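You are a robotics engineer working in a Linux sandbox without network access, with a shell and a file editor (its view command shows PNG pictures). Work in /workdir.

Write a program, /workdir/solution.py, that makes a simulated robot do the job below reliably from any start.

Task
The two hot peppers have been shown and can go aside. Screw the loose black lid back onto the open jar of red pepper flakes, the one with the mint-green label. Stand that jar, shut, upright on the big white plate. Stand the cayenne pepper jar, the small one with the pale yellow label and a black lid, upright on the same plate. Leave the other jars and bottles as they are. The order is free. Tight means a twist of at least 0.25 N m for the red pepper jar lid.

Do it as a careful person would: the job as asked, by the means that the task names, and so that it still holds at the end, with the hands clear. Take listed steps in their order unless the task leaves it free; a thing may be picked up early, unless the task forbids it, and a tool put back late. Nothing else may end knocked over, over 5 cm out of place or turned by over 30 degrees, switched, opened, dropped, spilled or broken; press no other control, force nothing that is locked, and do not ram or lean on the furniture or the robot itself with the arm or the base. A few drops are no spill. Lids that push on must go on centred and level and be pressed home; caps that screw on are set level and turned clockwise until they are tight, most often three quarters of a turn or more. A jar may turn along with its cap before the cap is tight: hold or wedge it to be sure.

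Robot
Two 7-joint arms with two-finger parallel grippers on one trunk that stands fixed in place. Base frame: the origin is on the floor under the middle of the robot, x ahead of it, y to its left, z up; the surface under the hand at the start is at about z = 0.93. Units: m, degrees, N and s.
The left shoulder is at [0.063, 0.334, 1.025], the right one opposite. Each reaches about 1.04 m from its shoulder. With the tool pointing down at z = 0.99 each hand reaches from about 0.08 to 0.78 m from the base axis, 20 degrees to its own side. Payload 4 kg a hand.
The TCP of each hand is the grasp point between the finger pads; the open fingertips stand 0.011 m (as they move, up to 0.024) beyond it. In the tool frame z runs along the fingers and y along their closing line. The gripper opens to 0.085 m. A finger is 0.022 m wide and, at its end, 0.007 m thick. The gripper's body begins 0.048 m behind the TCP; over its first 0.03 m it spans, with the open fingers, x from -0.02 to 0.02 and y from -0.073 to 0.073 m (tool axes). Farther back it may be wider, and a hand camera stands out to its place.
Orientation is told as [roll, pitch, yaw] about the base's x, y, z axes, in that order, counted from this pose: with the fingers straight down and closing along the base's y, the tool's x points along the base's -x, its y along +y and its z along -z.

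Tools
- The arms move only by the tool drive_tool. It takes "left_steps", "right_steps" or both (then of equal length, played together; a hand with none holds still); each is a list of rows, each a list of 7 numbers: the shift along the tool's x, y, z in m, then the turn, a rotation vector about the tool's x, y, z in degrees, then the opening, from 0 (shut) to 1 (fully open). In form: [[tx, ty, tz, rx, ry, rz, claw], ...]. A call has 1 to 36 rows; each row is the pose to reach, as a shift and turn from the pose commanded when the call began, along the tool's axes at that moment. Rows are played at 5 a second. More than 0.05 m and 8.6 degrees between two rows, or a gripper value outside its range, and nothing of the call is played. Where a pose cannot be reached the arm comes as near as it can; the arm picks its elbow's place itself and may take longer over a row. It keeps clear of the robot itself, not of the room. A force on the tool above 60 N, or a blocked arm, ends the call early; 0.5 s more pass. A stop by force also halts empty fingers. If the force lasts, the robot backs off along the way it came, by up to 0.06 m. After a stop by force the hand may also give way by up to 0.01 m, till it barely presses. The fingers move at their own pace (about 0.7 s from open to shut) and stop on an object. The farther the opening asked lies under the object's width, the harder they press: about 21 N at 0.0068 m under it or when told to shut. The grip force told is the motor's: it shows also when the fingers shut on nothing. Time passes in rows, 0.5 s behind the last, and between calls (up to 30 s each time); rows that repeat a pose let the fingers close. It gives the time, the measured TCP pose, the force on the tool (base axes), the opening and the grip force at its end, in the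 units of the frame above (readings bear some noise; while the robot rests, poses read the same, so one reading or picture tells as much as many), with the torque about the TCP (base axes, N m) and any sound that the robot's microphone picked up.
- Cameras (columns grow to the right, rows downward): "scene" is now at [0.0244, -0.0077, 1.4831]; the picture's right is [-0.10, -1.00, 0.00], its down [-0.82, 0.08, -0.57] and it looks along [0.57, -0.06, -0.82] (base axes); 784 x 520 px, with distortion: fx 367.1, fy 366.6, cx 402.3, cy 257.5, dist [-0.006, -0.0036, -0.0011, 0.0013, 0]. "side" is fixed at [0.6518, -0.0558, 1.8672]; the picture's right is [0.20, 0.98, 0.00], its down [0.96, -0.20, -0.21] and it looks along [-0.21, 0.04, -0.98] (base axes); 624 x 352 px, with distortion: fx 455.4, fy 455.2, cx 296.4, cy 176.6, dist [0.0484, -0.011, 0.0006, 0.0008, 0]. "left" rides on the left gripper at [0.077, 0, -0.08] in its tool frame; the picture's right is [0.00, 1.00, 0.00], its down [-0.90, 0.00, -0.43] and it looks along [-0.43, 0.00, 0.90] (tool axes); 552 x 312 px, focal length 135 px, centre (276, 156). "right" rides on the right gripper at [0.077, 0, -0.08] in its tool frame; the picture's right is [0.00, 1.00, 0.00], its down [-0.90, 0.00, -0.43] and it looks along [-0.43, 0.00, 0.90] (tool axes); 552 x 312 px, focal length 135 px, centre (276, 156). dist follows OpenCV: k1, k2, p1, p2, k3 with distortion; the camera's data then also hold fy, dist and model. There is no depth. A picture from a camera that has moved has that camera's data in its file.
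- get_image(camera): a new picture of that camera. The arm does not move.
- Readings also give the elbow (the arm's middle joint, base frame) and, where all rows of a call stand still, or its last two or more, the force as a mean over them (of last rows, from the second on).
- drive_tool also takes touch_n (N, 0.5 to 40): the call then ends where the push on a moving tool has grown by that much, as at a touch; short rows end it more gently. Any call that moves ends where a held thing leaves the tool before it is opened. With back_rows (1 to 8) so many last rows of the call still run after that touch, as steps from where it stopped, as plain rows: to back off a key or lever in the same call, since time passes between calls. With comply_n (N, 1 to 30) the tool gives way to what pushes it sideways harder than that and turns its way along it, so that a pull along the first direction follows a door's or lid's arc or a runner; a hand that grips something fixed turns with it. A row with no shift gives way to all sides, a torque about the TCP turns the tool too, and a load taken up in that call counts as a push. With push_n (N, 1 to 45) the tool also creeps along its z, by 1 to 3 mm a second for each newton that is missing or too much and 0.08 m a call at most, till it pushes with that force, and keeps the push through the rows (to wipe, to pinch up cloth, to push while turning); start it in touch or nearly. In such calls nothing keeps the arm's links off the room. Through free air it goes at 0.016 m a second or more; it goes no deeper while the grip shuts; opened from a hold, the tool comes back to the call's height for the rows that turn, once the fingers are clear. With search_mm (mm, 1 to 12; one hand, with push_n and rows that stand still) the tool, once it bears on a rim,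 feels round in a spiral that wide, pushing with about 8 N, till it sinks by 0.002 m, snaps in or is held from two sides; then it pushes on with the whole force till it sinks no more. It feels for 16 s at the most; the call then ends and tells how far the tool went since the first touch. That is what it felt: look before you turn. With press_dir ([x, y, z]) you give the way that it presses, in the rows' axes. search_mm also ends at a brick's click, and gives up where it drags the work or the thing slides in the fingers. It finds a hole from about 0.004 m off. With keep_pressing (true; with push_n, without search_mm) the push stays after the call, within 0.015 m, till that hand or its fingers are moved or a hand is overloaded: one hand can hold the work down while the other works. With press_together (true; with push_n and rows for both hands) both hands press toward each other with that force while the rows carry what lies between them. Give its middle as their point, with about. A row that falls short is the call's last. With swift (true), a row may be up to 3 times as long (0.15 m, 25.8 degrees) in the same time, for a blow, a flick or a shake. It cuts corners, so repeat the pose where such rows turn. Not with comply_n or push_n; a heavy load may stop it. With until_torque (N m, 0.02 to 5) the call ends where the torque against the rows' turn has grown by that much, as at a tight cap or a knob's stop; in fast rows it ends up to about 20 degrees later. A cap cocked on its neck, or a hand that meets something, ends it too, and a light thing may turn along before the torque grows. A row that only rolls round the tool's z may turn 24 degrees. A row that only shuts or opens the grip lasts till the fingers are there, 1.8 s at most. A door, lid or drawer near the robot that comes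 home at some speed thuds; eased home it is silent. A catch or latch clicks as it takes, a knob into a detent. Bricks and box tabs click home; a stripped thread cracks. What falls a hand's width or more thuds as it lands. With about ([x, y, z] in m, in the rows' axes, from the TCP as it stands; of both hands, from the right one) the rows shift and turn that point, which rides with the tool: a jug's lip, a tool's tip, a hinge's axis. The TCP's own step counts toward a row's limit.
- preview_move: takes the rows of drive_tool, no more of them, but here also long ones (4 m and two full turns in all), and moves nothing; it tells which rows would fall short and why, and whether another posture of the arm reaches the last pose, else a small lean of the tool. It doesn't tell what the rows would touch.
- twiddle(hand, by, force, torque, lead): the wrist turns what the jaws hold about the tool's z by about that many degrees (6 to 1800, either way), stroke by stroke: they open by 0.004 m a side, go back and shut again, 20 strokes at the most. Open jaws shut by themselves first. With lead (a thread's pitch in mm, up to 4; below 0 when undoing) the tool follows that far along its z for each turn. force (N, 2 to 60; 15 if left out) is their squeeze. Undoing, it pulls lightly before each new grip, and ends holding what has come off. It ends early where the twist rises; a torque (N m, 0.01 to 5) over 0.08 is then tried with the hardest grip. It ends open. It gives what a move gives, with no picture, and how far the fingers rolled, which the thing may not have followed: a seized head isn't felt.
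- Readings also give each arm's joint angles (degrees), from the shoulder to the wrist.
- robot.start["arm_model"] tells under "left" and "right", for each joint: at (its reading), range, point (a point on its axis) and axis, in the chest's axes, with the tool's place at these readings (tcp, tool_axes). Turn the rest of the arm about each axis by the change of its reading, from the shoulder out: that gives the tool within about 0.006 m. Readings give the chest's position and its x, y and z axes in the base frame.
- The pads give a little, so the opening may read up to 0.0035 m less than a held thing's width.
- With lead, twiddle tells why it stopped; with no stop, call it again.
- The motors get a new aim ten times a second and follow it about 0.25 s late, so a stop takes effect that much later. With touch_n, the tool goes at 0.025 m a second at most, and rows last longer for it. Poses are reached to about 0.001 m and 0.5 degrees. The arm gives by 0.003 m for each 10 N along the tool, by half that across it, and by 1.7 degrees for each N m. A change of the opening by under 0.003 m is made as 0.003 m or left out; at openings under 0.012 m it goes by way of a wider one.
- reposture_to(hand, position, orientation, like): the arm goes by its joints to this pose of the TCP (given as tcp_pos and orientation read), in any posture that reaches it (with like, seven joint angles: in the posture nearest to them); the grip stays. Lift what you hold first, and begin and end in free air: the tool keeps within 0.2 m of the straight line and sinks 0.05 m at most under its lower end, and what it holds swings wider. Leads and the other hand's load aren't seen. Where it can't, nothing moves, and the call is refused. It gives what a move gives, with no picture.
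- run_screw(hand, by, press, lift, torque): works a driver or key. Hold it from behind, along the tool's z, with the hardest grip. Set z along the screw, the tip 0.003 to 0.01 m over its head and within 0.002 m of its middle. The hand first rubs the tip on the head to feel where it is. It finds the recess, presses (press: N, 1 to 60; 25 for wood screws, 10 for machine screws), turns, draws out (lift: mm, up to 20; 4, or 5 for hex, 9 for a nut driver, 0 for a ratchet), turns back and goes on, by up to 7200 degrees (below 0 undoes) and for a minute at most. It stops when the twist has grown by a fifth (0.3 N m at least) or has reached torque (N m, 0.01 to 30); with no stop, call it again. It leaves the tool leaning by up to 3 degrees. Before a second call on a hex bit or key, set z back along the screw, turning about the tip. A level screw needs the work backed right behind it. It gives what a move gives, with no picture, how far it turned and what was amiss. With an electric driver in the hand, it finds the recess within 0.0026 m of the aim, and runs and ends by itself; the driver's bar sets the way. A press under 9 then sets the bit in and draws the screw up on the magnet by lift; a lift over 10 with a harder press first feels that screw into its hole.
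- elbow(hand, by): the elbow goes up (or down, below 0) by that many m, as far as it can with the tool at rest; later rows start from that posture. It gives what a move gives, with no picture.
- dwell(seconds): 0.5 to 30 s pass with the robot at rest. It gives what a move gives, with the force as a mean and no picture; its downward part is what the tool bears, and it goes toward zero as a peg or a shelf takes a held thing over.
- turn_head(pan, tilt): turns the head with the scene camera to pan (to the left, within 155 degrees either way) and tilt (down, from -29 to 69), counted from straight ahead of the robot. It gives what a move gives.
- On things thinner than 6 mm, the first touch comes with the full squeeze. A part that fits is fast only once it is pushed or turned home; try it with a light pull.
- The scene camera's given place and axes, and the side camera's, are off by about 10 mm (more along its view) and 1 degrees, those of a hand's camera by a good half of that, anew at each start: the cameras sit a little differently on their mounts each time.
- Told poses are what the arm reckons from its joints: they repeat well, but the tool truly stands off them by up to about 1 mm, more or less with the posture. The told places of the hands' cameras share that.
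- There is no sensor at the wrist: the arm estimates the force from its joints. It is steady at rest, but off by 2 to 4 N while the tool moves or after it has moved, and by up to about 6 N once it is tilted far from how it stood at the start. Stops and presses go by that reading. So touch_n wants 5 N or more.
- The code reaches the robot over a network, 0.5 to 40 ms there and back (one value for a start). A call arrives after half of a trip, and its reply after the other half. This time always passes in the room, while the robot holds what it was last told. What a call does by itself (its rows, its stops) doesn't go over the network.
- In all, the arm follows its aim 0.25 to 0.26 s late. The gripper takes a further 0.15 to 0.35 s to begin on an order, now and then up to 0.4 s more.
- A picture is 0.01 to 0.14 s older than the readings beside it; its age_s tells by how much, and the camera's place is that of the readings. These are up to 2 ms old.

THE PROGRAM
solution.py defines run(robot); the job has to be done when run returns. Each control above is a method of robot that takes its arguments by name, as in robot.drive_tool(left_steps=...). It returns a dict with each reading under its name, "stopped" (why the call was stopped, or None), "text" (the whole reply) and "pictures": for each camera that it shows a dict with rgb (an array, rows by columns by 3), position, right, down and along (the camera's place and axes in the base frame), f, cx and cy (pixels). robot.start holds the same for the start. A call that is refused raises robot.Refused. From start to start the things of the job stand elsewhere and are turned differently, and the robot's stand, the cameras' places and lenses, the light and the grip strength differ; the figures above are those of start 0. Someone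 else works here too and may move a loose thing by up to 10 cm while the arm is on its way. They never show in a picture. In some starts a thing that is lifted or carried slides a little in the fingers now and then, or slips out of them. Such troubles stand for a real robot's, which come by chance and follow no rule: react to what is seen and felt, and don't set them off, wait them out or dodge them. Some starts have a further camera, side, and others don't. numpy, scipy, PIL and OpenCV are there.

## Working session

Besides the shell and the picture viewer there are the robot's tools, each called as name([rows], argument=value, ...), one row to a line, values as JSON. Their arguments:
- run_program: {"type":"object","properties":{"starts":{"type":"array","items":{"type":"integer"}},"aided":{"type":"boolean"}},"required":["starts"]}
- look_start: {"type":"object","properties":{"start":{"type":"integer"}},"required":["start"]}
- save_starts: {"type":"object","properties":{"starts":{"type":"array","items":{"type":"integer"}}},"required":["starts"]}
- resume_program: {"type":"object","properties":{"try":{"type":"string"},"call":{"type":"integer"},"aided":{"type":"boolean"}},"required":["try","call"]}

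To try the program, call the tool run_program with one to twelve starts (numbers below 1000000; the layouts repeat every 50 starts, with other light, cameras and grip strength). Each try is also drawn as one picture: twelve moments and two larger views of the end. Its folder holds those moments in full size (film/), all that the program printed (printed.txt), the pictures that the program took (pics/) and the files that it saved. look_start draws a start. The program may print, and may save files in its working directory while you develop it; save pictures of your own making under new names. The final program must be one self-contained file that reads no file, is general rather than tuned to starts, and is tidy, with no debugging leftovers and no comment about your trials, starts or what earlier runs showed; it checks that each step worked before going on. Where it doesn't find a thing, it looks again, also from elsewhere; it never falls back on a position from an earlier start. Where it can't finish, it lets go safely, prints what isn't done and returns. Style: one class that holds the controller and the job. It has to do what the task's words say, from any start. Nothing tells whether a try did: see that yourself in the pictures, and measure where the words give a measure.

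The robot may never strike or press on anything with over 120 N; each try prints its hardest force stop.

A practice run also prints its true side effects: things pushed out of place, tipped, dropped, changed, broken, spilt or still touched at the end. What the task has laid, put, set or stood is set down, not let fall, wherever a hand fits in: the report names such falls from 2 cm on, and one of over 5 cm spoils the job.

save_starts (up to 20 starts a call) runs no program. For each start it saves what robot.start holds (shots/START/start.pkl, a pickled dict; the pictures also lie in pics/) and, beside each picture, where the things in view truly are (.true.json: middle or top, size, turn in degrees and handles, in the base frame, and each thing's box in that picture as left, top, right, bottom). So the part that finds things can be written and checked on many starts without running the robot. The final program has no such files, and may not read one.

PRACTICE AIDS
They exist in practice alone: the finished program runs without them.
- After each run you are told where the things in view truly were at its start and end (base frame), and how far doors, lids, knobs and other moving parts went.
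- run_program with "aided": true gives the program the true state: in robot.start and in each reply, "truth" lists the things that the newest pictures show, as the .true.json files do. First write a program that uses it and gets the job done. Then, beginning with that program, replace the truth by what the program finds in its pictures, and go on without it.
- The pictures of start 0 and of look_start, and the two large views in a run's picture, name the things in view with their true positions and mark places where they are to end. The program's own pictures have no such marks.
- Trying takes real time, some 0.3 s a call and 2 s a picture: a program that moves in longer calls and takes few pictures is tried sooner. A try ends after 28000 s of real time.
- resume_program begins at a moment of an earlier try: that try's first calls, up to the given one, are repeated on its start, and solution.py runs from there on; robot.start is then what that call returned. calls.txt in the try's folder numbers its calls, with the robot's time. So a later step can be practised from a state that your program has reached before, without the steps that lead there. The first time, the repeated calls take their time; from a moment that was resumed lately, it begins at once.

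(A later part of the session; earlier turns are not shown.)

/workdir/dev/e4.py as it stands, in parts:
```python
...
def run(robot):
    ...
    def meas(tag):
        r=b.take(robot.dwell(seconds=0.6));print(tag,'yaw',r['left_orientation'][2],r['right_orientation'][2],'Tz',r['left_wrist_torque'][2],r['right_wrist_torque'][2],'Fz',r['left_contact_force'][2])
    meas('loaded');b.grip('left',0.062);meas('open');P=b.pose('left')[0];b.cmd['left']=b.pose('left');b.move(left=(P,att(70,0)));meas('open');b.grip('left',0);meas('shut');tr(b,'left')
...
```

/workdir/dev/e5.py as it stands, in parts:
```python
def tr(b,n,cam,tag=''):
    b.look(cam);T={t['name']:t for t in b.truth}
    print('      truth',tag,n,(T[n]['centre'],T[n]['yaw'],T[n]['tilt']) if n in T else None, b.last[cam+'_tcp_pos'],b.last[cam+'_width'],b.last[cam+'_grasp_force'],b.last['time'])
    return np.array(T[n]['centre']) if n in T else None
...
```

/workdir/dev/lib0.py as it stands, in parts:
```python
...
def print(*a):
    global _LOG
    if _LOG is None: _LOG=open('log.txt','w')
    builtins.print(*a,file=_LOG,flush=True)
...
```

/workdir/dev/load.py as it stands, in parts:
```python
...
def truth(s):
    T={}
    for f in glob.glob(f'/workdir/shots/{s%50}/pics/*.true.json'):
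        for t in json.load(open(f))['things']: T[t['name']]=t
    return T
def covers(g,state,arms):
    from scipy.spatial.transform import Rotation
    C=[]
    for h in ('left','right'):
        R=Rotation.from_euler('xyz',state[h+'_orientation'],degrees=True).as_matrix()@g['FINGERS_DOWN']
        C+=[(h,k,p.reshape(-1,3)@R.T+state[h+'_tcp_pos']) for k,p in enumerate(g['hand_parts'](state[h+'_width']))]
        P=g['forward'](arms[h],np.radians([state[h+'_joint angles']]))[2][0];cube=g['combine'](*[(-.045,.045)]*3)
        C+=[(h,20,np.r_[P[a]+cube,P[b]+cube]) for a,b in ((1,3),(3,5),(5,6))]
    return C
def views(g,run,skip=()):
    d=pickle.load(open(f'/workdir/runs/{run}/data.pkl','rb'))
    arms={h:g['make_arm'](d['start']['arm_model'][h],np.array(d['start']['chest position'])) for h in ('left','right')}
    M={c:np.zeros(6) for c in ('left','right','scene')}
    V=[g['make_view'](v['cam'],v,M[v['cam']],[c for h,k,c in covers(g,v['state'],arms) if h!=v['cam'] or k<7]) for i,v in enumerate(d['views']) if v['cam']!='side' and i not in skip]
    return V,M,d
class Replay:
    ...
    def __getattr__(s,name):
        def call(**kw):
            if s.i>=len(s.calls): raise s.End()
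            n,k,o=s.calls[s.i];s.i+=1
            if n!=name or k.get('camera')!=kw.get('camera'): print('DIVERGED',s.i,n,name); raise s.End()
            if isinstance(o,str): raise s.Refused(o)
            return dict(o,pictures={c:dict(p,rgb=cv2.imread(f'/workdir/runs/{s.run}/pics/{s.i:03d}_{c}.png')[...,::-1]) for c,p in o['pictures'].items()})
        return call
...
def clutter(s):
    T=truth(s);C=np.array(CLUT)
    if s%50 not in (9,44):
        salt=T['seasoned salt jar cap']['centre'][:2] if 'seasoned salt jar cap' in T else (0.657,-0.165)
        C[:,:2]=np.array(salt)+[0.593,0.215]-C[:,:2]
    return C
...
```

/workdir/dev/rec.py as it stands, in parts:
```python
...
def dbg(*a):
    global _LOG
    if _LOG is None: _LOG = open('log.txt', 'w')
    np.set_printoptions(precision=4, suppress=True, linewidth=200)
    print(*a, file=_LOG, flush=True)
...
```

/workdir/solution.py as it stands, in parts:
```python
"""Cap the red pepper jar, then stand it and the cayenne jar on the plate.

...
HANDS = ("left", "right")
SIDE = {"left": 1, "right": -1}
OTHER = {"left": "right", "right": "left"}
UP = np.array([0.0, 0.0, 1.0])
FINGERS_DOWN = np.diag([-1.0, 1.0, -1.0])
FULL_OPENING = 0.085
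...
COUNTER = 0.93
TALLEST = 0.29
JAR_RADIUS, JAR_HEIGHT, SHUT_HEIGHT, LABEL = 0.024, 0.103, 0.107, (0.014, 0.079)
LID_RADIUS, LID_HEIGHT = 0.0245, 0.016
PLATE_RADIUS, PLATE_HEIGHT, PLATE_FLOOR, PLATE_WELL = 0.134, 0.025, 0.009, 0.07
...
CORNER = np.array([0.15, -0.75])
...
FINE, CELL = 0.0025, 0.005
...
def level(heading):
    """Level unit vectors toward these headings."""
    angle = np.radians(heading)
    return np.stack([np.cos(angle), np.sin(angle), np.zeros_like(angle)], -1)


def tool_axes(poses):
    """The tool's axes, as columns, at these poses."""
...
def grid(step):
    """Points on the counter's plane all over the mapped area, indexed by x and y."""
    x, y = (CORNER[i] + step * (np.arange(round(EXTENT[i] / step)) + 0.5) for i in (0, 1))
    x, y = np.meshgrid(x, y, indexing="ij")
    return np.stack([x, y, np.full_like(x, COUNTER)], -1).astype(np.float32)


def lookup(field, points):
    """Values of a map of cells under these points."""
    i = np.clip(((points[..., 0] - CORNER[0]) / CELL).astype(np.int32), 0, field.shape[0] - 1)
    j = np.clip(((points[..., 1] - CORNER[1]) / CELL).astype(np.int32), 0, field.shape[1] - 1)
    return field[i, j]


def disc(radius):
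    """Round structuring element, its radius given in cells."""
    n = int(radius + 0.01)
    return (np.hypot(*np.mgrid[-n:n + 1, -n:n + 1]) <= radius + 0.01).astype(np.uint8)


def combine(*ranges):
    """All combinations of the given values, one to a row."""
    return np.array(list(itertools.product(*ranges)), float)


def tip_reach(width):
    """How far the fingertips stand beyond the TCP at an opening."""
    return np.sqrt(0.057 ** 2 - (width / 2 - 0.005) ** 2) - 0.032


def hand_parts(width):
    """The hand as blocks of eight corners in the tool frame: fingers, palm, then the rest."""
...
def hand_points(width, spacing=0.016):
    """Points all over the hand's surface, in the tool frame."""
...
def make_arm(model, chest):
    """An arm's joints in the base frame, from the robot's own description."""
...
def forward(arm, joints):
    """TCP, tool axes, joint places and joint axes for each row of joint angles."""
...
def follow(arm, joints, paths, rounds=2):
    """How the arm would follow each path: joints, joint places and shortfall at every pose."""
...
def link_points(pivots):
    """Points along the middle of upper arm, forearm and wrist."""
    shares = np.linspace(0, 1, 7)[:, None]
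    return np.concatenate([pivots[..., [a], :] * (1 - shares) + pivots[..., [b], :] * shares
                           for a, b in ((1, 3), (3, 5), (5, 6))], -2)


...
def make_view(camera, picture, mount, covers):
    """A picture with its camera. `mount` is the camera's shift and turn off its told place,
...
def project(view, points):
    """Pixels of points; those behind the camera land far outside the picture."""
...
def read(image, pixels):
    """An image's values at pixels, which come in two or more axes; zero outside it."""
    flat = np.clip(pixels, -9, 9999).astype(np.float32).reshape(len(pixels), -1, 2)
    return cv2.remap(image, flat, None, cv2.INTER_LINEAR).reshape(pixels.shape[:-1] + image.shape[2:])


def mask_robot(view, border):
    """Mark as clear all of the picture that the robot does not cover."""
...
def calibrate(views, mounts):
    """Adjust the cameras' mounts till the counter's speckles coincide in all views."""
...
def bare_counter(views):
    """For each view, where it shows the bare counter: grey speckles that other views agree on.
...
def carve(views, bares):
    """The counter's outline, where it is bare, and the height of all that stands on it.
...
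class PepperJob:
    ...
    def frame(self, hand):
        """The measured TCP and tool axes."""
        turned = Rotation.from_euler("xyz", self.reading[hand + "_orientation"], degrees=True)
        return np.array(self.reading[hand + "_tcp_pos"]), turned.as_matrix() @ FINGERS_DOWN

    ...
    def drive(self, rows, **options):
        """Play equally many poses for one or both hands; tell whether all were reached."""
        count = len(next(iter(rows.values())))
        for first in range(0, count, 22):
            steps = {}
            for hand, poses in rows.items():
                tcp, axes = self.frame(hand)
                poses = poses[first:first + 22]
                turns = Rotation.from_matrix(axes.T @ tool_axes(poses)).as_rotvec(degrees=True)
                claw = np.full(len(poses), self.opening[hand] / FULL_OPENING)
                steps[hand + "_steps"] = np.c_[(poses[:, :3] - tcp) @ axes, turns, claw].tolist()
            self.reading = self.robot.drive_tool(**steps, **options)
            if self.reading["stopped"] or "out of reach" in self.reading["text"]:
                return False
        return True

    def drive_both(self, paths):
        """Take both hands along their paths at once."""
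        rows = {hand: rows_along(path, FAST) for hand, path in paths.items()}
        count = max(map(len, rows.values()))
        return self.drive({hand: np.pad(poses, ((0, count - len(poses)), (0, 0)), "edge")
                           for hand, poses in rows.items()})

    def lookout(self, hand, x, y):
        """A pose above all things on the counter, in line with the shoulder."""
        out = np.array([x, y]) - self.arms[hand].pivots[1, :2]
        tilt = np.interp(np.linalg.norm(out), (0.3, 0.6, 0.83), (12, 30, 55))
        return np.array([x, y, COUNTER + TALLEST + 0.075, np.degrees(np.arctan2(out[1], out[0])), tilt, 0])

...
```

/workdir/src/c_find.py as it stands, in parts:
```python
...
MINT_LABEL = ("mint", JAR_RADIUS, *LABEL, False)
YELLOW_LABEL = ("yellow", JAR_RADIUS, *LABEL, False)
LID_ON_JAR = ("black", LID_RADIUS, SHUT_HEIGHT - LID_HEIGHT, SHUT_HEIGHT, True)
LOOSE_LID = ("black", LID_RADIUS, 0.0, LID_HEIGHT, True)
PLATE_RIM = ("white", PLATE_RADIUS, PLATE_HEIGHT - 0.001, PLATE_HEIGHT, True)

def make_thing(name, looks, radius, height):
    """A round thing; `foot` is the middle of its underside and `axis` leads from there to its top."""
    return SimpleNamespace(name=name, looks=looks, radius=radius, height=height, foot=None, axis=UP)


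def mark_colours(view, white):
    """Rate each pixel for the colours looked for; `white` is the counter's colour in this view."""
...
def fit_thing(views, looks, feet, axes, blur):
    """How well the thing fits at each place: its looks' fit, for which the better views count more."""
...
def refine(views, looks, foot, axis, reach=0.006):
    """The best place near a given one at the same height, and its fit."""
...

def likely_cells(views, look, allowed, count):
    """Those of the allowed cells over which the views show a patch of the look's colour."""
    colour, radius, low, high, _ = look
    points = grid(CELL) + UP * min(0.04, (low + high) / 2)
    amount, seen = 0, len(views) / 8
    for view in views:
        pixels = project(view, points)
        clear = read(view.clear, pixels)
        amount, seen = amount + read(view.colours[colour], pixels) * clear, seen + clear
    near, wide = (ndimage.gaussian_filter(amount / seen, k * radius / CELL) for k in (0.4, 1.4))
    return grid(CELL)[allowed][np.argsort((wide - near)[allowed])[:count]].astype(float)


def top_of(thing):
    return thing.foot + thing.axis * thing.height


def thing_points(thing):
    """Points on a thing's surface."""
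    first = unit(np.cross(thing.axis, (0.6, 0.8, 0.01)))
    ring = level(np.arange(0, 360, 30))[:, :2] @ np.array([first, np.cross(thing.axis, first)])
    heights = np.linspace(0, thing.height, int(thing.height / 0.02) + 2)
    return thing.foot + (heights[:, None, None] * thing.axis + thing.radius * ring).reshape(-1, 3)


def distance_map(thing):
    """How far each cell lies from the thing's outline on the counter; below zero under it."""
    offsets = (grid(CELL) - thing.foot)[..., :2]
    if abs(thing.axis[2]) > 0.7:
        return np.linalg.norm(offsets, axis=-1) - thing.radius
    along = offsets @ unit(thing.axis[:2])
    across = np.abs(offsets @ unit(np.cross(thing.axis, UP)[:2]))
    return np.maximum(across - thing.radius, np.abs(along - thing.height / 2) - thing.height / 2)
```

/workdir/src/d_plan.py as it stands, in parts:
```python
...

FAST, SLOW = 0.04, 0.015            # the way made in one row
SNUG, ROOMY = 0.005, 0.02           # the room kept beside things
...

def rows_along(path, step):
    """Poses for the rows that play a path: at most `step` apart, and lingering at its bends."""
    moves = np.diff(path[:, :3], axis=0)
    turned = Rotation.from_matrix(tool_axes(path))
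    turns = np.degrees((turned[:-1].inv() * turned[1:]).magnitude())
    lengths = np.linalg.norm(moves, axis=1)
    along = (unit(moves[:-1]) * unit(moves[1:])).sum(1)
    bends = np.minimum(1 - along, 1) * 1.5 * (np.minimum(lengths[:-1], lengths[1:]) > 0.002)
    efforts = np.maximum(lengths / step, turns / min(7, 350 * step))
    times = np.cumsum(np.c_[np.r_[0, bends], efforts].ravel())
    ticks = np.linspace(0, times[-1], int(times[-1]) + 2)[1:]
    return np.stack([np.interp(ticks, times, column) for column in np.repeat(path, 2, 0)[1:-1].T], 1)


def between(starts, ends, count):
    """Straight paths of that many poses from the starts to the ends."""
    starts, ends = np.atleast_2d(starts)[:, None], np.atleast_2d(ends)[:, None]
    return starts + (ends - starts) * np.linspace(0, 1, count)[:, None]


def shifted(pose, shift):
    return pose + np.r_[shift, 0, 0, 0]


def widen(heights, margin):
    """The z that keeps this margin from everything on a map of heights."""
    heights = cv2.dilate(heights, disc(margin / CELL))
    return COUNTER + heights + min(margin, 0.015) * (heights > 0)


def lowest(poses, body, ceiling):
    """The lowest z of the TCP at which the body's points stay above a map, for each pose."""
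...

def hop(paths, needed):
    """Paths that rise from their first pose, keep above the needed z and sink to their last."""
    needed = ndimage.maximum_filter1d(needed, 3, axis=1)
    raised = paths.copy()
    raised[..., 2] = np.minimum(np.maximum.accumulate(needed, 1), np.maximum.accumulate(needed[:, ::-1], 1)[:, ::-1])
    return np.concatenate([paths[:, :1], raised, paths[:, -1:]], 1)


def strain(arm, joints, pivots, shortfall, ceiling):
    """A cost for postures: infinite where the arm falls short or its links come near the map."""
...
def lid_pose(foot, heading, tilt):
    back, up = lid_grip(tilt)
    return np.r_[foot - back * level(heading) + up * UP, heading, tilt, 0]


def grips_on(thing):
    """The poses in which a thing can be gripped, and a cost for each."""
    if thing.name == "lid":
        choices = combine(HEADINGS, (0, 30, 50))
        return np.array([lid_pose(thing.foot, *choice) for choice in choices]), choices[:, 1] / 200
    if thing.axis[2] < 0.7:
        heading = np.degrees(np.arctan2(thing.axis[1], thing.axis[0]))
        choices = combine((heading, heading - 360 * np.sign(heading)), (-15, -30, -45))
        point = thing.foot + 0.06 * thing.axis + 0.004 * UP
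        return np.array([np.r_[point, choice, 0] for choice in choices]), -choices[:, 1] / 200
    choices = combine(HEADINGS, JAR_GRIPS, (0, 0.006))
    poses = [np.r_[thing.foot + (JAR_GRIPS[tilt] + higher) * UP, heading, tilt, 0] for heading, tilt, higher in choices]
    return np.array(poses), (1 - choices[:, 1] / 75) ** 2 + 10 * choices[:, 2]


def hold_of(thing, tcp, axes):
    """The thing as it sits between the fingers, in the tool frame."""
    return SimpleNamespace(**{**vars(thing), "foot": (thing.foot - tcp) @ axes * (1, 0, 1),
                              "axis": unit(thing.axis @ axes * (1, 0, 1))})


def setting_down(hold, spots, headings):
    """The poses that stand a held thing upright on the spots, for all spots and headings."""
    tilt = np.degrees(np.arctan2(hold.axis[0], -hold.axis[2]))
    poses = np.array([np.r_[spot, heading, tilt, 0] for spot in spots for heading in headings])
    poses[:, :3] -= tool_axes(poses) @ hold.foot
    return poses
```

```bash
cd /workdir && python3 - <<'E'
s=open('/workdir/src/c_find.py').read()
s=s.replace('''def make_thing(name, looks, radius, height):
    """A round thing; `foot` is the middle of its underside and `axis` leads from there to its top."""
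    return SimpleNamespace(name=name, looks=looks, radius=radius, height=height, foot=None, axis=UP)
''','''def make_thing(name, looks, radius, height, fit):
    """A round thing; `foot` is the middle of its underside and `axis` leads from there to its top.
    It counts as seen from that fit on."""
    return SimpleNamespace(name=name, looks=looks, radius=radius, height=height, fit=fit, foot=None, axis=UP)
''')
s=s.replace('''def top_of(thing):
    return thing.foot + thing.axis * thing.height


''','''def upright(thing):
    return thing.axis[2] > 0.7


def apart(one, other):
    """Level distance between places."""
    return np.linalg.norm(one[..., :2] - other[..., :2], axis=-1)


''').replace("    if abs(thing.axis[2]) > 0.7:","    if upright(thing):")
open('/workdir/src/c_find.py','w').write(s)
s=open('/workdir/src/d_plan.py').read()
a=s.index('FAST, SLOW');b=s.index('def rows_along')
s=s[:a]+'''FAST, SLOW, CAREFUL = 0.04, 0.016, 0.01     # the way made in one row
SNUG, ROOMY = 0.005, 0.02                   # the room kept beside things
LIFT = 0.007                                # how high a thing is carried over what lies under it
OPENING = 0.064
HEADINGS = np.arange(-165, 166, 15)
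JAR_GRIPS = {75: 0.055, 60: 0.06, 45: 0.07, 25: 0.078, 0: 0.079}    # the grip's height at each tilt
LID_GRIP = 0.024                            # the TCP over the edge of a lid that is gripped from above
LID_SEATED = 0.093                          # the height of that edge on the jar, before the first turn
FLIP_TILTS = (55, -35)
STROKE = 40                                 # the turning hand keeps this near the holding hand's heading
TWIST_ASKED, TWIST_ENOUGH = 0.55, 0.36      # N m


'''+s[b:]
s=s.replace("if thing.axis[2] < 0.7:","if not upright(thing):")
s=s.replace('''def hop(paths''','''def stamp_arm(heights, pose, pivots):
    """A map of heights with an arm added to it."""
    hand = hand_points(OPENING) @ tool_axes(pose).T + pose[:3]
    for points, reach in ((hand, 0.01), (link_points(pivots) + 0.05 * UP, 0.06)):
        cells = np.floor((points[:, :2] - CORNER) / CELL).astype(int)
        inside = ((cells >= 0) & (cells < heights.shape)).all(1)
        layer = np.zeros_like(heights)
        np.maximum.at(layer, tuple(cells[inside].T), points[inside, 2] - COUNTER)
        heights = np.maximum(heights, cv2.dilate(layer, disc(reach / CELL)))
    return heights


def hop(paths''')
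open('/workdir/src/d_plan.py','w').write(s)
E
cat > src/e_job.py <<'E'


# ---------------------------------------------------------------- the controller

class PepperJob:
    """The robot's controller and the job that it does. A step that fails raises RuntimeError."""

    def __init__(self, robot):
        self.robot = robot
        self.reading = robot.start
        chest = np.array(self.reading["chest position"])
        self.arms = {hand: make_arm(robot.start["arm_model"][hand], chest) for hand in HANDS}
        self.opening = dict.fromkeys(HANDS, FULL_OPENING)
        self.held = {}                  # for each hand, the thing in it and how that sits there
        self.mounts = {camera: np.zeros(6) for camera in HANDS + ("scene",)}
        self.balance = {}               # the counter's hue in each camera
        self.counter = self.clutter = None
        self.plate = make_thing("plate", [PLATE_RIM], PLATE_RADIUS, PLATE_HEIGHT, 0.3)
        self.pepper = make_thing("red pepper jar", [MINT_LABEL], JAR_RADIUS, SHUT_HEIGHT, 0.33)
        self.cayenne = make_thing("cayenne jar", [YELLOW_LABEL, LID_ON_JAR], JAR_RADIUS, SHUT_HEIGHT, 0.35)
        self.lid = make_thing("lid", [LOOSE_LID], LID_RADIUS, LID_HEIGHT, 0.58)
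        self.lid_up = True              # None after a fall, till the lid has been felt
        self.lid_on = self.tight = False

    # ------------------------------------------------------------ readings and moves

    def frame(self, hand):
        """The measured TCP and tool axes."""
        turned = Rotation.from_euler("xyz", self.reading[hand + "_orientation"], degrees=True)
        return np.array(self.reading[hand + "_tcp_pos"]), turned.as_matrix() @ FINGERS_DOWN

    def pose(self, hand):
        tcp, axes = self.frame(hand)
        angles = np.arctan2([axes[0, 1], axes[2, 0]], [-axes[1, 1], -axes[2, 2]])
        return np.r_[tcp, np.degrees(angles), 0]

    def joints(self, hand):
        return np.radians(self.reading[hand + "_joint angles"])

    def pivots(self, hand):
        return forward(self.arms[hand], self.joints(hand)[None])[2][0]

    def width(self, hand):
        return self.reading[hand + "_width"]

    def steps(self, hand, poses):
        """The robot's rows for these poses, counted from the measured pose."""
        tcp, axes = self.frame(hand)
        turns = Rotation.from_matrix(axes.T @ tool_axes(poses)).as_rotvec(degrees=True)
        claw = np.full(len(poses), self.opening[hand] / FULL_OPENING)
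        return {hand + "_steps": np.c_[(poses[:, :3] - tcp) @ axes, turns, claw].tolist()}

    def drive(self, rows, **options):
        """Play equally many poses for one or both hands; tell whether all were reached."""
        for first in range(0, max(map(len, rows.values())), 24):
            steps = {}
            for hand, poses in rows.items():
                steps.update(self.steps(hand, poses[first:first + 24]))
            self.reading = self.robot.drive_tool(**steps, **options)
            if self.reading["stopped"] or "out of reach" in self.reading["text"]:
                return False
        return True

    def drive_both(self, paths):
        """Take both hands along their paths at once."""
        rows = {hand: rows_along(np.array(path), FAST) for hand, path in paths.items()}
        count = max(map(len, rows.values()))
        return self.drive({hand: np.pad(poses, ((0, count - len(poses)), (0, 0)), "edge")
                           for hand, poses in rows.items()})

    def slide(self, hand, poses, step=SLOW, **options):
        """Go from the present pose through these; tell whether the last was reached."""
        return self.drive({hand: rows_along(np.vstack([self.pose(hand), poses]), step)}, **options)

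    def move(self, hand, poses, step=SLOW):
        if not self.slide(hand, poses, step):
            raise RuntimeError(f"the {hand} hand did not get where it was sent")

    def settle(self, hand, pose):
        """Make up for what the arm has fallen short of a pose."""
        for _ in range(2):
            if np.linalg.norm(self.pose(hand)[:3] - pose[:3]) > 0.0006:
                self.move(hand, pose)

    def set_opening(self, hand, width):
        if self.opening[hand] != width:
            self.opening[hand] = width
            self.reading = self.robot.drive_tool(**{hand + "_steps": [[0] * 6 + [width / FULL_OPENING]] * 2})

    def lower(self, hand, pose, beyond):
        """Sink straight down to a pose and that far beyond it; tell whether something bore the hand."""
        for height, step in ((0.005, 0.005), (-beyond, 0.0015)):
            if self.pose(hand)[2] > pose[2] + height + 0.001:
                if not self.slide(hand, shifted(pose, height * UP), step, touch_n=6):
                    return True
        return False

    # ------------------------------------------------------------ looking

    def view(self, camera, picture=None):
        """A new picture as a view, with the robot's parts that may hide something in it."""
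        covers = []
        cube = combine(*[(-0.045, 0.045)] * 3)
        for hand in HANDS:
            (tcp, axes), pivots = self.frame(hand), self.pivots(hand)
            parts = [part.reshape(-1, 3) @ axes.T + tcp for part in hand_parts(self.width(hand))]
            links = [np.r_[pivots[a] + cube, pivots[b] + cube] for a, b in ((1, 3), (3, 5), (5, 6))]
            covers += parts[:7] if hand == camera else parts + links
        picture = picture or self.robot.get_image(camera=camera)["pictures"][camera]
        return make_view(camera, picture, self.mounts[camera], covers)

    def look(self, *cameras):
        """New views from calibrated cameras, their colours rated."""
        views = [self.view(camera) for camera in cameras]
        bare = grid(CELL)[self.counter & (self.heights() == 0)]
        for view in views:
            mask_robot(view, 2)
            pixels = project(view, bare)
            light = read(view.rgb, pixels).mean(1)[read(view.clear, pixels) > 0.99]
            mark_colours(view, self.balance[view.camera] * np.median(light if len(light) > 200 else view.rgb))
        return views

    def lookout(self, hand, x, y, roll=0):
        """A pose above all things on the counter, in line with the shoulder."""
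        out = np.array([x, y]) - self.arms[hand].pivots[1, :2]
        heading = np.degrees(np.arctan2(out[1], out[0]))
        tilt = np.interp(np.linalg.norm(out), (0.3, 0.6, 0.83), (12, 30, 55))
        return np.array([x, y, COUNTER + TALLEST + 0.075, heading, tilt, roll * SIDE[hand]])

    def rest(self, hand):
        return self.lookout(hand, 0.38, 0.53 * SIDE[hand])

    def unfold(self):
        """Lift the hands from their starting pose straight up over all things; give the poses there."""
        paths = {}
        for hand in HANDS:
            tcp, roll = self.frame(hand)[0], 180 * SIDE[hand]
            paths[hand] = [np.r_[tcp[:2], z, 0, 0, roll] for z in (tcp[2], max(tcp[2], COUNTER + TALLEST + 0.025))]
            paths[hand].append(self.lookout(hand, *tcp[:2], 130) - (0, 0, 0.015, 0, 0, 0))
        self.drive_both(paths)
        return {hand: path[-1] for hand, path in paths.items()}

    def sweep(self, poses):
        """Views from all over the counter. The hands go side by side from these poses to their rests."""
        views = []
        for row, (x, roll) in enumerate(((0.3, 125), (0.5, 50), (0.82, 0), (0.66, 0), (0.36, 0))):
            for y in (0.09, 0.27, 0.45)[::-1 if row % 2 else 1]:
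                stops = {"left": self.lookout("left", x, y, roll), "right": self.lookout("right", x, y - 0.54, roll)}
                self.drive_both({hand: [poses[hand], stops[hand]] for hand in HANDS})
                poses = stops
                views += [self.view(hand) for hand in HANDS]
        self.drive_both({hand: [poses[hand], self.rest(hand)] for hand in HANDS})
        return views + [self.view("scene")]

    def survey(self, views):
        """Map the counter and find the things of the job; the first survey calibrates the cameras."""
        if self.clutter is None and not calibrate(views, self.mounts):
            raise RuntimeError("the counter was not made out")
        for view in views:
            mask_robot(view, 3)
        bares, whites = bare_counter(views)
        for view, white in zip(views, whites):
            mark_colours(view, white)
        for camera in self.mounts:
            hues = [white / white.mean() for view, white in zip(views, whites) if view.camera == camera]
            self.balance[camera] = np.median(hues, 0)
        self.counter, heights = carve(views, bares)
        for thing in self.loose_things():
            if not self.locate(thing, views, self.counter):
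                thing.foot = None
        if self.lid.foot is None and self.pepper.foot is not None and not self.lid_on:
            self.lid_on = fit_thing(views, [LID_ON_JAR], self.pepper.foot[None], self.pepper.axis, 0.003)[0] > 0.5
        for thing in self.placed_things():
            heights[distance_map(thing) < (0.03 if thing is self.plate else 0.012)] = 0
        heights *= cv2.dilate(cv2.morphologyEx(np.uint8(heights > 0), cv2.MORPH_OPEN, disc(2)), disc(1.5))
        self.clutter = heights if self.clutter is None else np.minimum(heights, self.clutter)
        dbg('survey', self.reading['time'], {c: np.r_[m[:3] * 1000, np.degrees(m[3:])].round(1).tolist() for c, m in self.mounts.items()})  #dbg

    def locate(self, thing, views, allowed):
        """Search these cells for a thing, and note where it stands or lies; tell whether it was found."""
        feet = likely_cells(views, thing.looks[0], allowed, 1200)
        if thing is not self.plate:
            feet[:, 2] = self.ground(feet)
        fits = fit_thing(views, thing.looks, feet, UP, 0.004)
        (foot, fit), axis = refine(views, thing.looks, feet[fits.argmax()], UP), UP
        if thing.height == SHUT_HEIGHT and fit < thing.fit + 0.12:
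            axes = np.tile(level(np.arange(0, 360, 15)), (200, 1))
            feet = np.repeat(feet[:200], 24, 0)[:len(axes)] + JAR_RADIUS * UP - np.mean(LABEL) * axes
            best = fit_thing(views, thing.looks, feet, axes, 0.005).argmax()
            lying = refine_lying(views, thing.looks, feet[best], axes[best])
            if lying[2] > fit:
                foot, axis, fit = lying
        dbg('  locate', thing.name, foot, axis, round(fit, 2))  #dbg
        if fit > thing.fit:
            thing.foot, thing.axis = foot, axis
        return fit > thing.fit

    def confirm(self, thing, views, closely=False):
        """Tell whether the views show a thing where it was or within a hand's breadth of there.
        Its place is kept unless it has been moved, or is seen closely."""
        foot, fit = refine(views, thing.looks, thing.foot, thing.axis, 0.009)
        dbg('  confirm', thing.name, [v.camera for v in views], foot, round(fit, 2))  #dbg
        if fit > thing.fit + 0.1 or fit > thing.fit and apart(foot, thing.foot) < 0.006:
            if closely or apart(foot, thing.foot) > 0.008:
                thing.foot = foot
            return True
        return self.locate(thing, views, self.counter & (apart(grid(CELL), thing.foot) < 0.15))

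    def anything_moved(self, views):
        """Check the places of the plate and the jars that are not in a hand."""
        moved = False
        for thing in self.placed_things():
            if thing is not self.lid and all(thing is not held for held, _ in self.held.values()):
                before = thing.foot
                moved |= self.confirm(thing, views) and apart(thing.foot, before) > 0.012
        return moved

    # ------------------------------------------------------------ the map

    def loose_things(self):
        return [self.plate, self.pepper, self.cayenne] + ([] if self.lid_on else [self.lid])

    def placed_things(self):
        return [thing for thing in self.loose_things() if thing.foot is not None]

    def plate_heights(self, places):
        if self.plate.foot is None:
            return np.zeros(places.shape[:-1])
        radii = (PLATE_WELL, PLATE_WELL + 0.02, PLATE_RADIUS - 0.01, PLATE_RADIUS)
        return np.interp(apart(places, self.plate.foot), radii, (PLATE_FLOOR, 0.017, PLATE_HEIGHT, PLATE_HEIGHT), right=0)

    def ground(self, places):
        return COUNTER + self.plate_heights(places)

    def heights(self, without=None, hand=None):
        """Heights over the counter of all but one thing; for a hand, also of the other arm."""
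        heights = np.maximum(self.clutter, self.plate_heights(grid(CELL))).astype(np.float32)
        for thing in self.placed_things():
            if thing is not without and thing is not self.plate:
                top = thing.foot[2] - COUNTER + (thing.height if upright(thing) else thing.radius)
                heights = np.maximum(heights, np.float32(top) * (distance_map(thing) < 0.001))
        return stamp_arm(heights, self.pose(OTHER[hand]), self.pivots(OTHER[hand])) if hand else heights

    def free_spots(self, thing, room):
        """Spots on the counter with that much room round them, and a cost for each, the best first."""
        open_space = ndimage.distance_transform_edt(self.heights(thing) == 0) * CELL
        inland = ndimage.distance_transform_edt(np.pad(self.counter, 1))[1:-1, 1:-1] * CELL
        costs = (2 * apart(grid(CELL), thing.foot) + 4 * np.maximum(0, room + 0.04 - open_space)
                 + 4 * np.maximum(0, 0.16 - inland))[::5, ::5]
        usable = ((open_space > room) & (inland > 0.06))[::5, ::5]
        order = np.argsort(costs[usable])
        return grid(CELL)[::5, ::5][usable][order].astype(float), costs[usable][order]

    def plate_spots(self, jar):
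        """Spots for a jar in the plate's well. The first jar leaves the nearer side to the second."""
        other = self.cayenne if jar is self.pepper else self.pepper
        spots = self.plate.foot + PLATE_FLOOR * UP + 0.039 * level(np.arange(0, 360, 30))
        if other.foot is None:
            return spots, np.zeros(len(spots))
        if apart(other.foot, self.plate.foot) < PLATE_RADIUS:
            spots = np.r_[spots, [self.plate.foot + PLATE_FLOOR * UP]]
        room = apart(spots, other.foot)
        usable = room > min(0.07, room.max() - 0.003)
        return spots[usable], 4 * (room.max() - room[usable])

    def served(self, jar):
        return (jar.foot is not None and self.plate.foot is not None and upright(jar)
                and apart(jar.foot, self.plate.foot) < PLATE_WELL - 0.012)

    # ------------------------------------------------------------ planning

    def weigh(self, hand, poses, heights, start=None):
        """A cost for holding the open hand in each pose, infinite where it cannot be, and the joints there."""
        pose, joints = start or (self.pose(hand), self.joints(hand))
        costs, postures = np.zeros(len(poses)), np.zeros((len(poses), 7))
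        near = np.linalg.norm(poses[:, :3] - 0.31 * tool_axes(poses)[..., 2] - self.arms[hand].pivots[1], axis=1) < 0.74
        costs[~near] = np.inf
        for margin, price in ((SNUG, np.inf), (0.01, 0.3), (ROOMY, 0.15)):
            free = np.flatnonzero(np.isfinite(costs))
            if not len(free):
                return costs, postures
            costs[free[lowest(poses[free], hand_points(OPENING), widen(heights, margin)) > poses[free, 2]]] += price
        paths = np.pad(between(pose, poses[free], 12), ((0, 0), (0, 2), (0, 0)), "edge")
        postures[free], pivots, shortfall = (part[:, -1] for part in follow(self.arms[hand], joints, paths))
        costs[free] += strain(self.arms[hand], postures[free], pivots, shortfall, widen(heights, 0.045))
        return costs, postures

    def routes(self, hand, goal, heights, hold=None, start=None, limit=np.inf):
        """Paths to a goal with their costs, the best first. They go straight or by one turning point.
        An empty hand keeps above the jars; a held thing is kept as low as can be."""
        pose, joints = start or (self.pose(hand), self.joints(hand))
        spills = hold is not None and hold.name == self.pepper.name and not self.lid_on
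        if hold is None:
            body, dear = hand_points(self.opening[hand], 0.025), 0
            ceiling = np.maximum(widen(heights, ROOMY), COUNTER + SHUT_HEIGHT + 0.015)
        else:
            body, dear = np.r_[hand_points(2 * hold.radius, 0.022), thing_points(hold)], 120 if spills else 25
            ceiling = widen(heights, SNUG) + LIFT
        inland = cv2.erode(np.uint8(self.counter), disc(10))
        middle = (pose + goal) / 2
        offsets = np.linspace(-0.24, 0.24, 9)
        turns = np.unique(np.round((goal[3] - middle[3]) * np.array([-1, 0, 1]) / 10)) * 10
        tilts = (0, 25) if hold is None or hold.name == self.lid.name else (0,)
        found = []
        for detours in (np.zeros((1, 6)), combine(offsets, offsets, [0], turns, tilts, [0])):
            paths = np.concatenate([between(pose, middle + detours, 20), between(middle + detours, goal, 20)[:, 1:]], 1)
            needed = lowest(paths, body, ceiling)
            paths = hop(paths, np.maximum(needed, paths[..., 2]) if hold is None else needed)
            moves = np.diff(paths, axis=1)
            lengths = np.linalg.norm(moves[..., :3], axis=-1) + 0.002 * np.linalg.norm(moves[..., 3:], axis=-1)
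            rates = 1 + dear * np.maximum(0, paths[:, 1:, 2] - min(pose[2], goal[2]) - LIFT)
            if hold is not None:
                rates += 4 * (1 - lookup(inland, paths[:, 1:]))
                rates += 3 * (lowest(paths[:, 1:], body, widen(heights, 0.015)) > paths[:, 1:, 2] + 0.004)
            costs = (lengths * rates).sum(1)
            order = np.argsort(costs)
            order = order[costs[order] < limit]
            for batch in np.array_split(order[:240], 4):
                if len(batch):
                    dense = np.concatenate([between(paths[batch, 0], paths[batch, 1], 5), paths[batch, 2:-2],
                                            between(paths[batch, -2], paths[batch, -1], 5)], 1)
                    strains = strain(self.arms[hand], *follow(self.arms[hand], joints, dense), widen(heights, 0.045))
                    totals = costs[batch] + strains[:, 1:].max(1) / 2
                    found += [(total, paths[k]) for total, k in zip(totals, batch) if np.isfinite(total)]
                    if np.isfinite(totals).any():
                        break
            if found and found[0][0] < 1.25 * np.linalg.norm((goal - pose) * (1, 1, 1, 0.002, 0.002, 0)) + 0.25:
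                break
        return sorted(found, key=lambda route: route[0])

    def best_delivery(self, hand, hold, spots, prices, heights, start=None, limit=np.inf):
        """The cost and the paths of the best way to stand a held thing on one of the spots."""
        pose = start[0] if start else self.pose(hand)
        headings = np.r_[pose[3], HEADINGS]
        goals = setting_down(hold, spots, headings)
        costs = self.weigh(hand, goals, heights, start)[0] + np.repeat(prices, len(headings))
        guesses = costs + apart(goals, pose) + 0.002 * np.abs(goals[:, 3] - pose[3])
        best = limit, []
        for k in np.argsort(guesses)[:3]:
            if guesses[k] < best[0] - 0.15:
                routes = self.routes(hand, goals[k], heights, hold, start, best[0] - costs[k])
                if routes and costs[k] + routes[0][0] < best[0]:
                    best = costs[k] + routes[0][0], [path for _, path in routes]
        return best

    def best_grip(self, thing, spots, prices, limit):
        """The hand and grip that bring a thing to one of the spots at the least cost, or None."""
        grips, prices_of_grips = grips_on(thing)
        choices = []
        for hand in HANDS:
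            heights = self.heights(thing, hand)
            costs, postures = self.weigh(hand, grips, heights)
            choices += [(cost, hand, grip, joints, heights)
                        for cost, grip, joints in zip(costs + prices_of_grips, grips, postures) if np.isfinite(cost)]
        best, tried = None, []
        nearest = (prices + apart(spots, thing.foot)).min()
        for cost, hand, grip, joints, heights in sorted(choices, key=lambda choice: choice[0]):
            if cost + nearest > limit - 0.3 or len(tried) >= (8 if best else 30):
                break
            if any(hand == other and abs(grip[3] - pose[3]) < 20 and grip[4] == pose[4] for other, pose in tried):
                continue
            tried.append((hand, grip))
            hold = hold_of(thing, grip[:3], tool_axes(grip))
            rest, paths = self.best_delivery(hand, hold, spots, prices, heights, (grip, joints), limit - cost)
            if paths and self.view_pose(hand, grip) is not None:
                best, limit = (hand, grip), cost + rest
                dbg('  option', hand, grip, round(cost, 2), round(rest, 2), 'to', paths[0][-1], 'rise', round(paths[0][:, 2].max() - grip[2], 3))  #dbg
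        return best

    def view_pose(self, hand, grip):
        """A pose back from a grip, above the jars, from which the camera sees what is to be gripped."""
        heights = self.heights(hand=hand)
        backs = np.array([0.14, 0.11, 0.08, 0.05, 0.02])
        poses = np.array([shifted(grip, -back * tool_axes(grip)[:, 2]) for back in backs])
        ceiling = np.maximum(widen(heights, ROOMY), COUNTER + SHUT_HEIGHT + 0.015)
        poses[:, 2] = np.maximum(poses[:, 2], lowest(poses, hand_points(OPENING), ceiling) + 0.003)
        costs = self.weigh(hand, poses, heights)[0] + 3 * (poses[:, 2] - backs)
        return poses[costs.argmin()] if np.isfinite(costs.min()) else None

    def best_capping(self, foot):
        """How best to cap the jar where it stands at `foot`: the cost, the holding hand and its grip."""
        heights = self.heights(self.pepper)
        holds = np.array([np.r_[foot + (JAR_GRIPS[75] + higher) * UP, heading, 75, 0]
                          for higher in (0, 0.005) for heading in HEADINGS])
        turns = np.array([np.r_[foot + (LID_SEATED + LID_GRIP + higher) * UP, heading, 0, 0]
                          for higher in (-0.004, 0.03) for heading in HEADINGS])
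        best = np.inf, None, None
        for hand, turner in OTHER.items():
            turning, postures = self.weigh(turner, turns, heights)
            turning = ndimage.maximum_filter1d(turning.reshape(2, -1).max(0), 7, mode="constant", cval=np.inf)
            if not np.isfinite(turning.min()):
                continue
            holding, joints = self.weigh(hand, holds, heights)
            own = forward(self.arms[hand], joints)[2]
            other = link_points(forward(self.arms[turner], np.tile(postures[:len(HEADINGS)], (2, 1)))[2])
            room = np.linalg.norm(link_points(own)[:, :, None] - other[:, None], axis=-1).min((1, 2))
            costs = holding + np.tile(turning, 2) + 10 * (holds[:, 2] - holds[0, 2]) + 5 * np.maximum(0, 0.24 - room)
            for k in np.argsort(costs)[:8]:
                if costs[k] < best[0] and room[k] > 0.15:
                    cost = costs[k]
                    if not self.lid_on:
                        crowded = stamp_arm(self.heights(self.lid), holds[k], own[k])
                        cost += min(1, self.best_lid_grip(turner, self.lid.foot, crowded, holds[k, 3])[0])
                    if cost < best[0]:
                        best = cost, hand, holds[k]
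        return best

    def best_lid_grip(self, hand, foot, heights, heading):
        """The cost and pose of the best grip from above on a lid at `foot`, turned about that way."""
        grips = np.array([lid_pose(foot, way, 0) for way in HEADINGS])
        costs = self.weigh(hand, grips, heights)[0] + 0.002 * np.abs(HEADINGS - heading)
        return costs.min(), grips[costs.argmin()]

    def best_flip(self, foot):
        """The cost, hand and heading for turning over a lid that lies at `foot`."""
        tilts = np.linspace(*FLIP_TILTS, 5)
        poses = np.array([lid_pose(foot, heading, tilt) for heading in HEADINGS for tilt in tilts])
        costs = np.array([self.weigh(hand, poses, self.heights(self.lid, hand))[0].reshape(-1, len(tilts)).max(1)
                          for hand in HANDS])
        hand, way = np.unravel_index(costs.argmin(), costs.shape)
        return costs.min(), HANDS[hand], HEADINGS[way]

    def good_spots(self, thing, room, rate):
        """A few spots for a thing at which `rate` gives a finite cost, with their whole costs."""
        good = []
        spots, costs = self.free_spots(thing, room)
        reach = np.min([apart(spots, arm.pivots[1]) for arm in self.arms.values()], 0)
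        tried = 0
        for spot, cost in zip(spots[reach < 0.64], costs[reach < 0.64]):
            if all(apart(spot, other) > 0.04 for other, _ in good):
                rating, tried = rate(spot), tried + 1
                if np.isfinite(rating):
                    good.append((spot, cost - 2 * apart(spot, thing.foot) + rating))
                if len(good) >= 8 or tried >= 80:
                    break
        return np.array([spot for spot, _ in good]), np.array([cost for _, cost in good])

    # ------------------------------------------------------------ handling things

    def playable(self, hand, paths):
        """The first of the paths that the robot itself finds within reach."""
        for path in paths[:6]:
            rows = rows_along(path, FAST)
            rows = rows[np.unique(np.linspace(0, len(rows) - 1, 30).round().astype(int))]
            if hand + " hand would fall short" not in self.robot.preview_move(**self.steps(hand, rows)):
                return path
        raise RuntimeError(f"the {hand} hand finds no way")

    def travel(self, hand, goal):
        """Take the empty hand to a pose, over all that stands between."""
        heights = self.heights(hand=hand)
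        routes = self.routes(hand, goal, heights) or self.routes(hand, goal, self.heights())
        self.move(hand, self.playable(hand, [path for _, path in routes])[1:], FAST)

    def close_in(self, hand, goal, thing):
        """Bring the open hand the last way to a thing."""
        path = between(self.pose(hand), goal, 20)
        needed = lowest(path, hand_points(OPENING), widen(self.heights(thing), SNUG))
        path[0, :, 2] = np.maximum(path[0, :, 2], np.maximum.accumulate(needed[0, ::-1])[::-1])
        self.move(hand, np.vstack([path[0], goal]))
        self.settle(hand, goal)

    def approach(self, hand, thing, grip):
        """Go to just before a grip, looking twice on the way; give the grip as corrected by that."""
        planned, axis = thing.foot, thing.axis
        self.set_opening(hand, OPENING)
        first = self.view_pose(hand, grip)
        if first is None:
            raise RuntimeError(f"the {hand} hand finds no place to see the {thing.name} from")
        self.travel(hand, first)
        views = self.look(hand, "scene")
        self.confirm(thing, views, closely=True)
        if self.anything_moved(views) or apart(thing.foot, planned) > 0.012:
            raise RuntimeError("something has been moved")
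        near = shifted(grip, thing.foot - planned - 0.045 * tool_axes(grip)[:, 2])
        near[2] = max(near[2], lowest(near, hand_points(OPENING), widen(self.heights(thing), SNUG)))
        self.close_in(hand, near, thing)
        if not self.confirm(thing, self.look(hand), closely=True):
            raise RuntimeError(f"the {thing.name} is not where it was")
        if apart(thing.foot, planned) > 0.015 or thing.axis @ axis < 0.97:
            raise RuntimeError(f"the {thing.name} has been moved")
        return shifted(grip, thing.foot - planned)

    def gripping(self, hand):
        return self.opening[hand] == 0 and 0.039 < self.width(hand) < 0.054

    def take(self, hand, thing, grip):
        """Grip a thing where it stands, and note how it sits between the fingers."""
        dbg('take', self.reading['time'], hand, thing.name, grip)  #dbg
        self.close_in(hand, self.approach(hand, thing, grip), thing)
        self.set_opening(hand, 0)
        if not self.gripping(hand):
            raise RuntimeError(f"the grip on the {thing.name} missed")
        tcp, axes = self.frame(hand)
        hold = hold_of(thing, tcp, axes)
        foot, fit = refine(self.look(hand), thing.looks, tcp + axes @ hold.foot, thing.axis, 0.004)
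        dbg('  gripped', self.pose(hand), self.width(hand), self.reading[hand + '_grasp_force'], 'seen', thing.foot, 'in hand', foot, round(fit, 2), np.degrees(self.joints(hand)))  #dbg
        if fit > thing.fit:
            thing.foot = foot
            hold = hold_of(thing, tcp, axes)
        thing.foot = tcp + axes @ hold.foot
        self.held[hand] = thing, hold

    def has_slid(self, hand, view):
        """Tell whether the held thing sits otherwise than it did, and note how it sits now."""
        thing, hold = self.held[hand]
        if not self.gripping(hand):
            raise RuntimeError(f"the {thing.name} slipped out of the fingers")
        tcp, axes = self.frame(hand)
        changes = np.r_[[[0, 0, 0]], combine(np.arange(-0.044, 0.005, 0.004), np.arange(-0.012, 0.013, 0.004),
                                             np.arange(-24, 25, 4))]
        across = np.cross((0, 1, 0), hold.axis)
        leans = Rotation.from_euler("y", changes[:, 2], degrees=True)
        feet = leans.apply(hold.foot + changes[:, :1] * hold.axis + changes[:, 1:2] * across)
        fits = fit_thing([view], thing.looks, tcp + feet @ axes.T, leans.apply(hold.axis) @ axes.T, 0.002)
        best = (fits - np.abs(changes) @ (2, 6, 0.003)).argmax()
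        dbg('  hold', self.pose(hand), self.width(hand), round(fits[0], 2), round(fits[best], 2), changes[best])  #dbg
        if fits[best] < max(fits[0] + 0.12, 0.8 * thing.fit):
            return False
        hold.foot, hold.axis = feet[best], leans[int(best)].apply(hold.axis)
        return True

    def carry(self, hand, paths):
        """Carry the held thing to just above a path's end, watching it and the room on the way.
        Give that end, or None if something has changed and the way must be planned anew."""
        thing, _ = self.held[hand]
        path = self.playable(hand, paths)
        dbg('carry', self.reading['time'], path[[0, len(path) // 2, -1]].ravel(), 'rise', round(path[:, 2].max() - path[0, 2], 3))  #dbg
        rows = rows_along(path[:-1], CAREFUL if thing is self.pepper and not self.lid_on else SLOW)
        for part in np.array_split(rows, len(rows) // 9 + 1):
            arrived = self.drive({hand: part})
            views = self.look(hand, "scene")
            if self.has_slid(hand, views[0]) | self.anything_moved(views) or not arrived:
                return None
        return path[-1]

    def deliver(self, hand, find_spots):
        """Stand the held thing on one of the spots that `find_spots` gives, and let go of it."""
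        thing, hold = self.held[hand]
        for _ in range(5):
            goal = self.carry(hand, self.best_delivery(hand, hold, *find_spots(), self.heights(thing, hand))[1])
            if goal is not None:
                break
        else:
            raise RuntimeError(f"the {thing.name} does not stay in the fingers")
        touched = self.lower(hand, goal, 0.015)
        dbg('  down', self.reading['time'], touched, self.pose(hand), goal)  #dbg
        if not touched:
            raise RuntimeError(f"the {thing.name} did not touch down")
        thing.foot, thing.axis = goal[:3] + tool_axes(goal) @ hold.foot, UP
        self.release(hand)

    def release(self, hand):
        """Open the fingers and lift them clear of the thing between them."""
        self.set_opening(hand, OPENING)
        self.held.pop(hand, None)
        pose = self.pose(hand)
        clear = lowest(pose, hand_points(OPENING), widen(self.heights(), 0.015))
        self.slide(hand, shifted(pose, np.clip(clear - pose[2], 0.01, 0.09) * UP))

    def withdraw(self, hand, thing=None):
        """Take an open hand to its rest, on the way checking the thing that it has set down."""
        seen = True
        if thing is not None:
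            pose = self.view_pose(hand, np.r_[thing.foot + thing.height / 2 * UP, self.pose(hand)[3:]])
            if pose is not None:
                self.travel(hand, pose)
            seen = self.confirm(thing, self.look(hand, "scene"), closely=True)
        if apart(self.pose(hand), self.rest(hand)) > 0.01:
            self.travel(hand, self.rest(hand))
        if not seen:
            raise RuntimeError(f"the {thing.name} is not where it was put")

    def bring(self, thing, find_spots, limit=np.inf):
        """Move a thing to one of the spots; False if there is no way within the limit of cost."""
        spots, prices = find_spots()
        choice = self.best_grip(thing, spots, prices, limit) if len(spots) else None
        if choice is None:
            return False
        hand, grip = choice
        self.take(hand, thing, grip)
        self.deliver(hand, find_spots)
        self.withdraw(hand, thing)
        return True

    def shift(self, thing, room, rate, limit=np.inf):
        """Move a thing on the counter to where `rate` finds it better off."""
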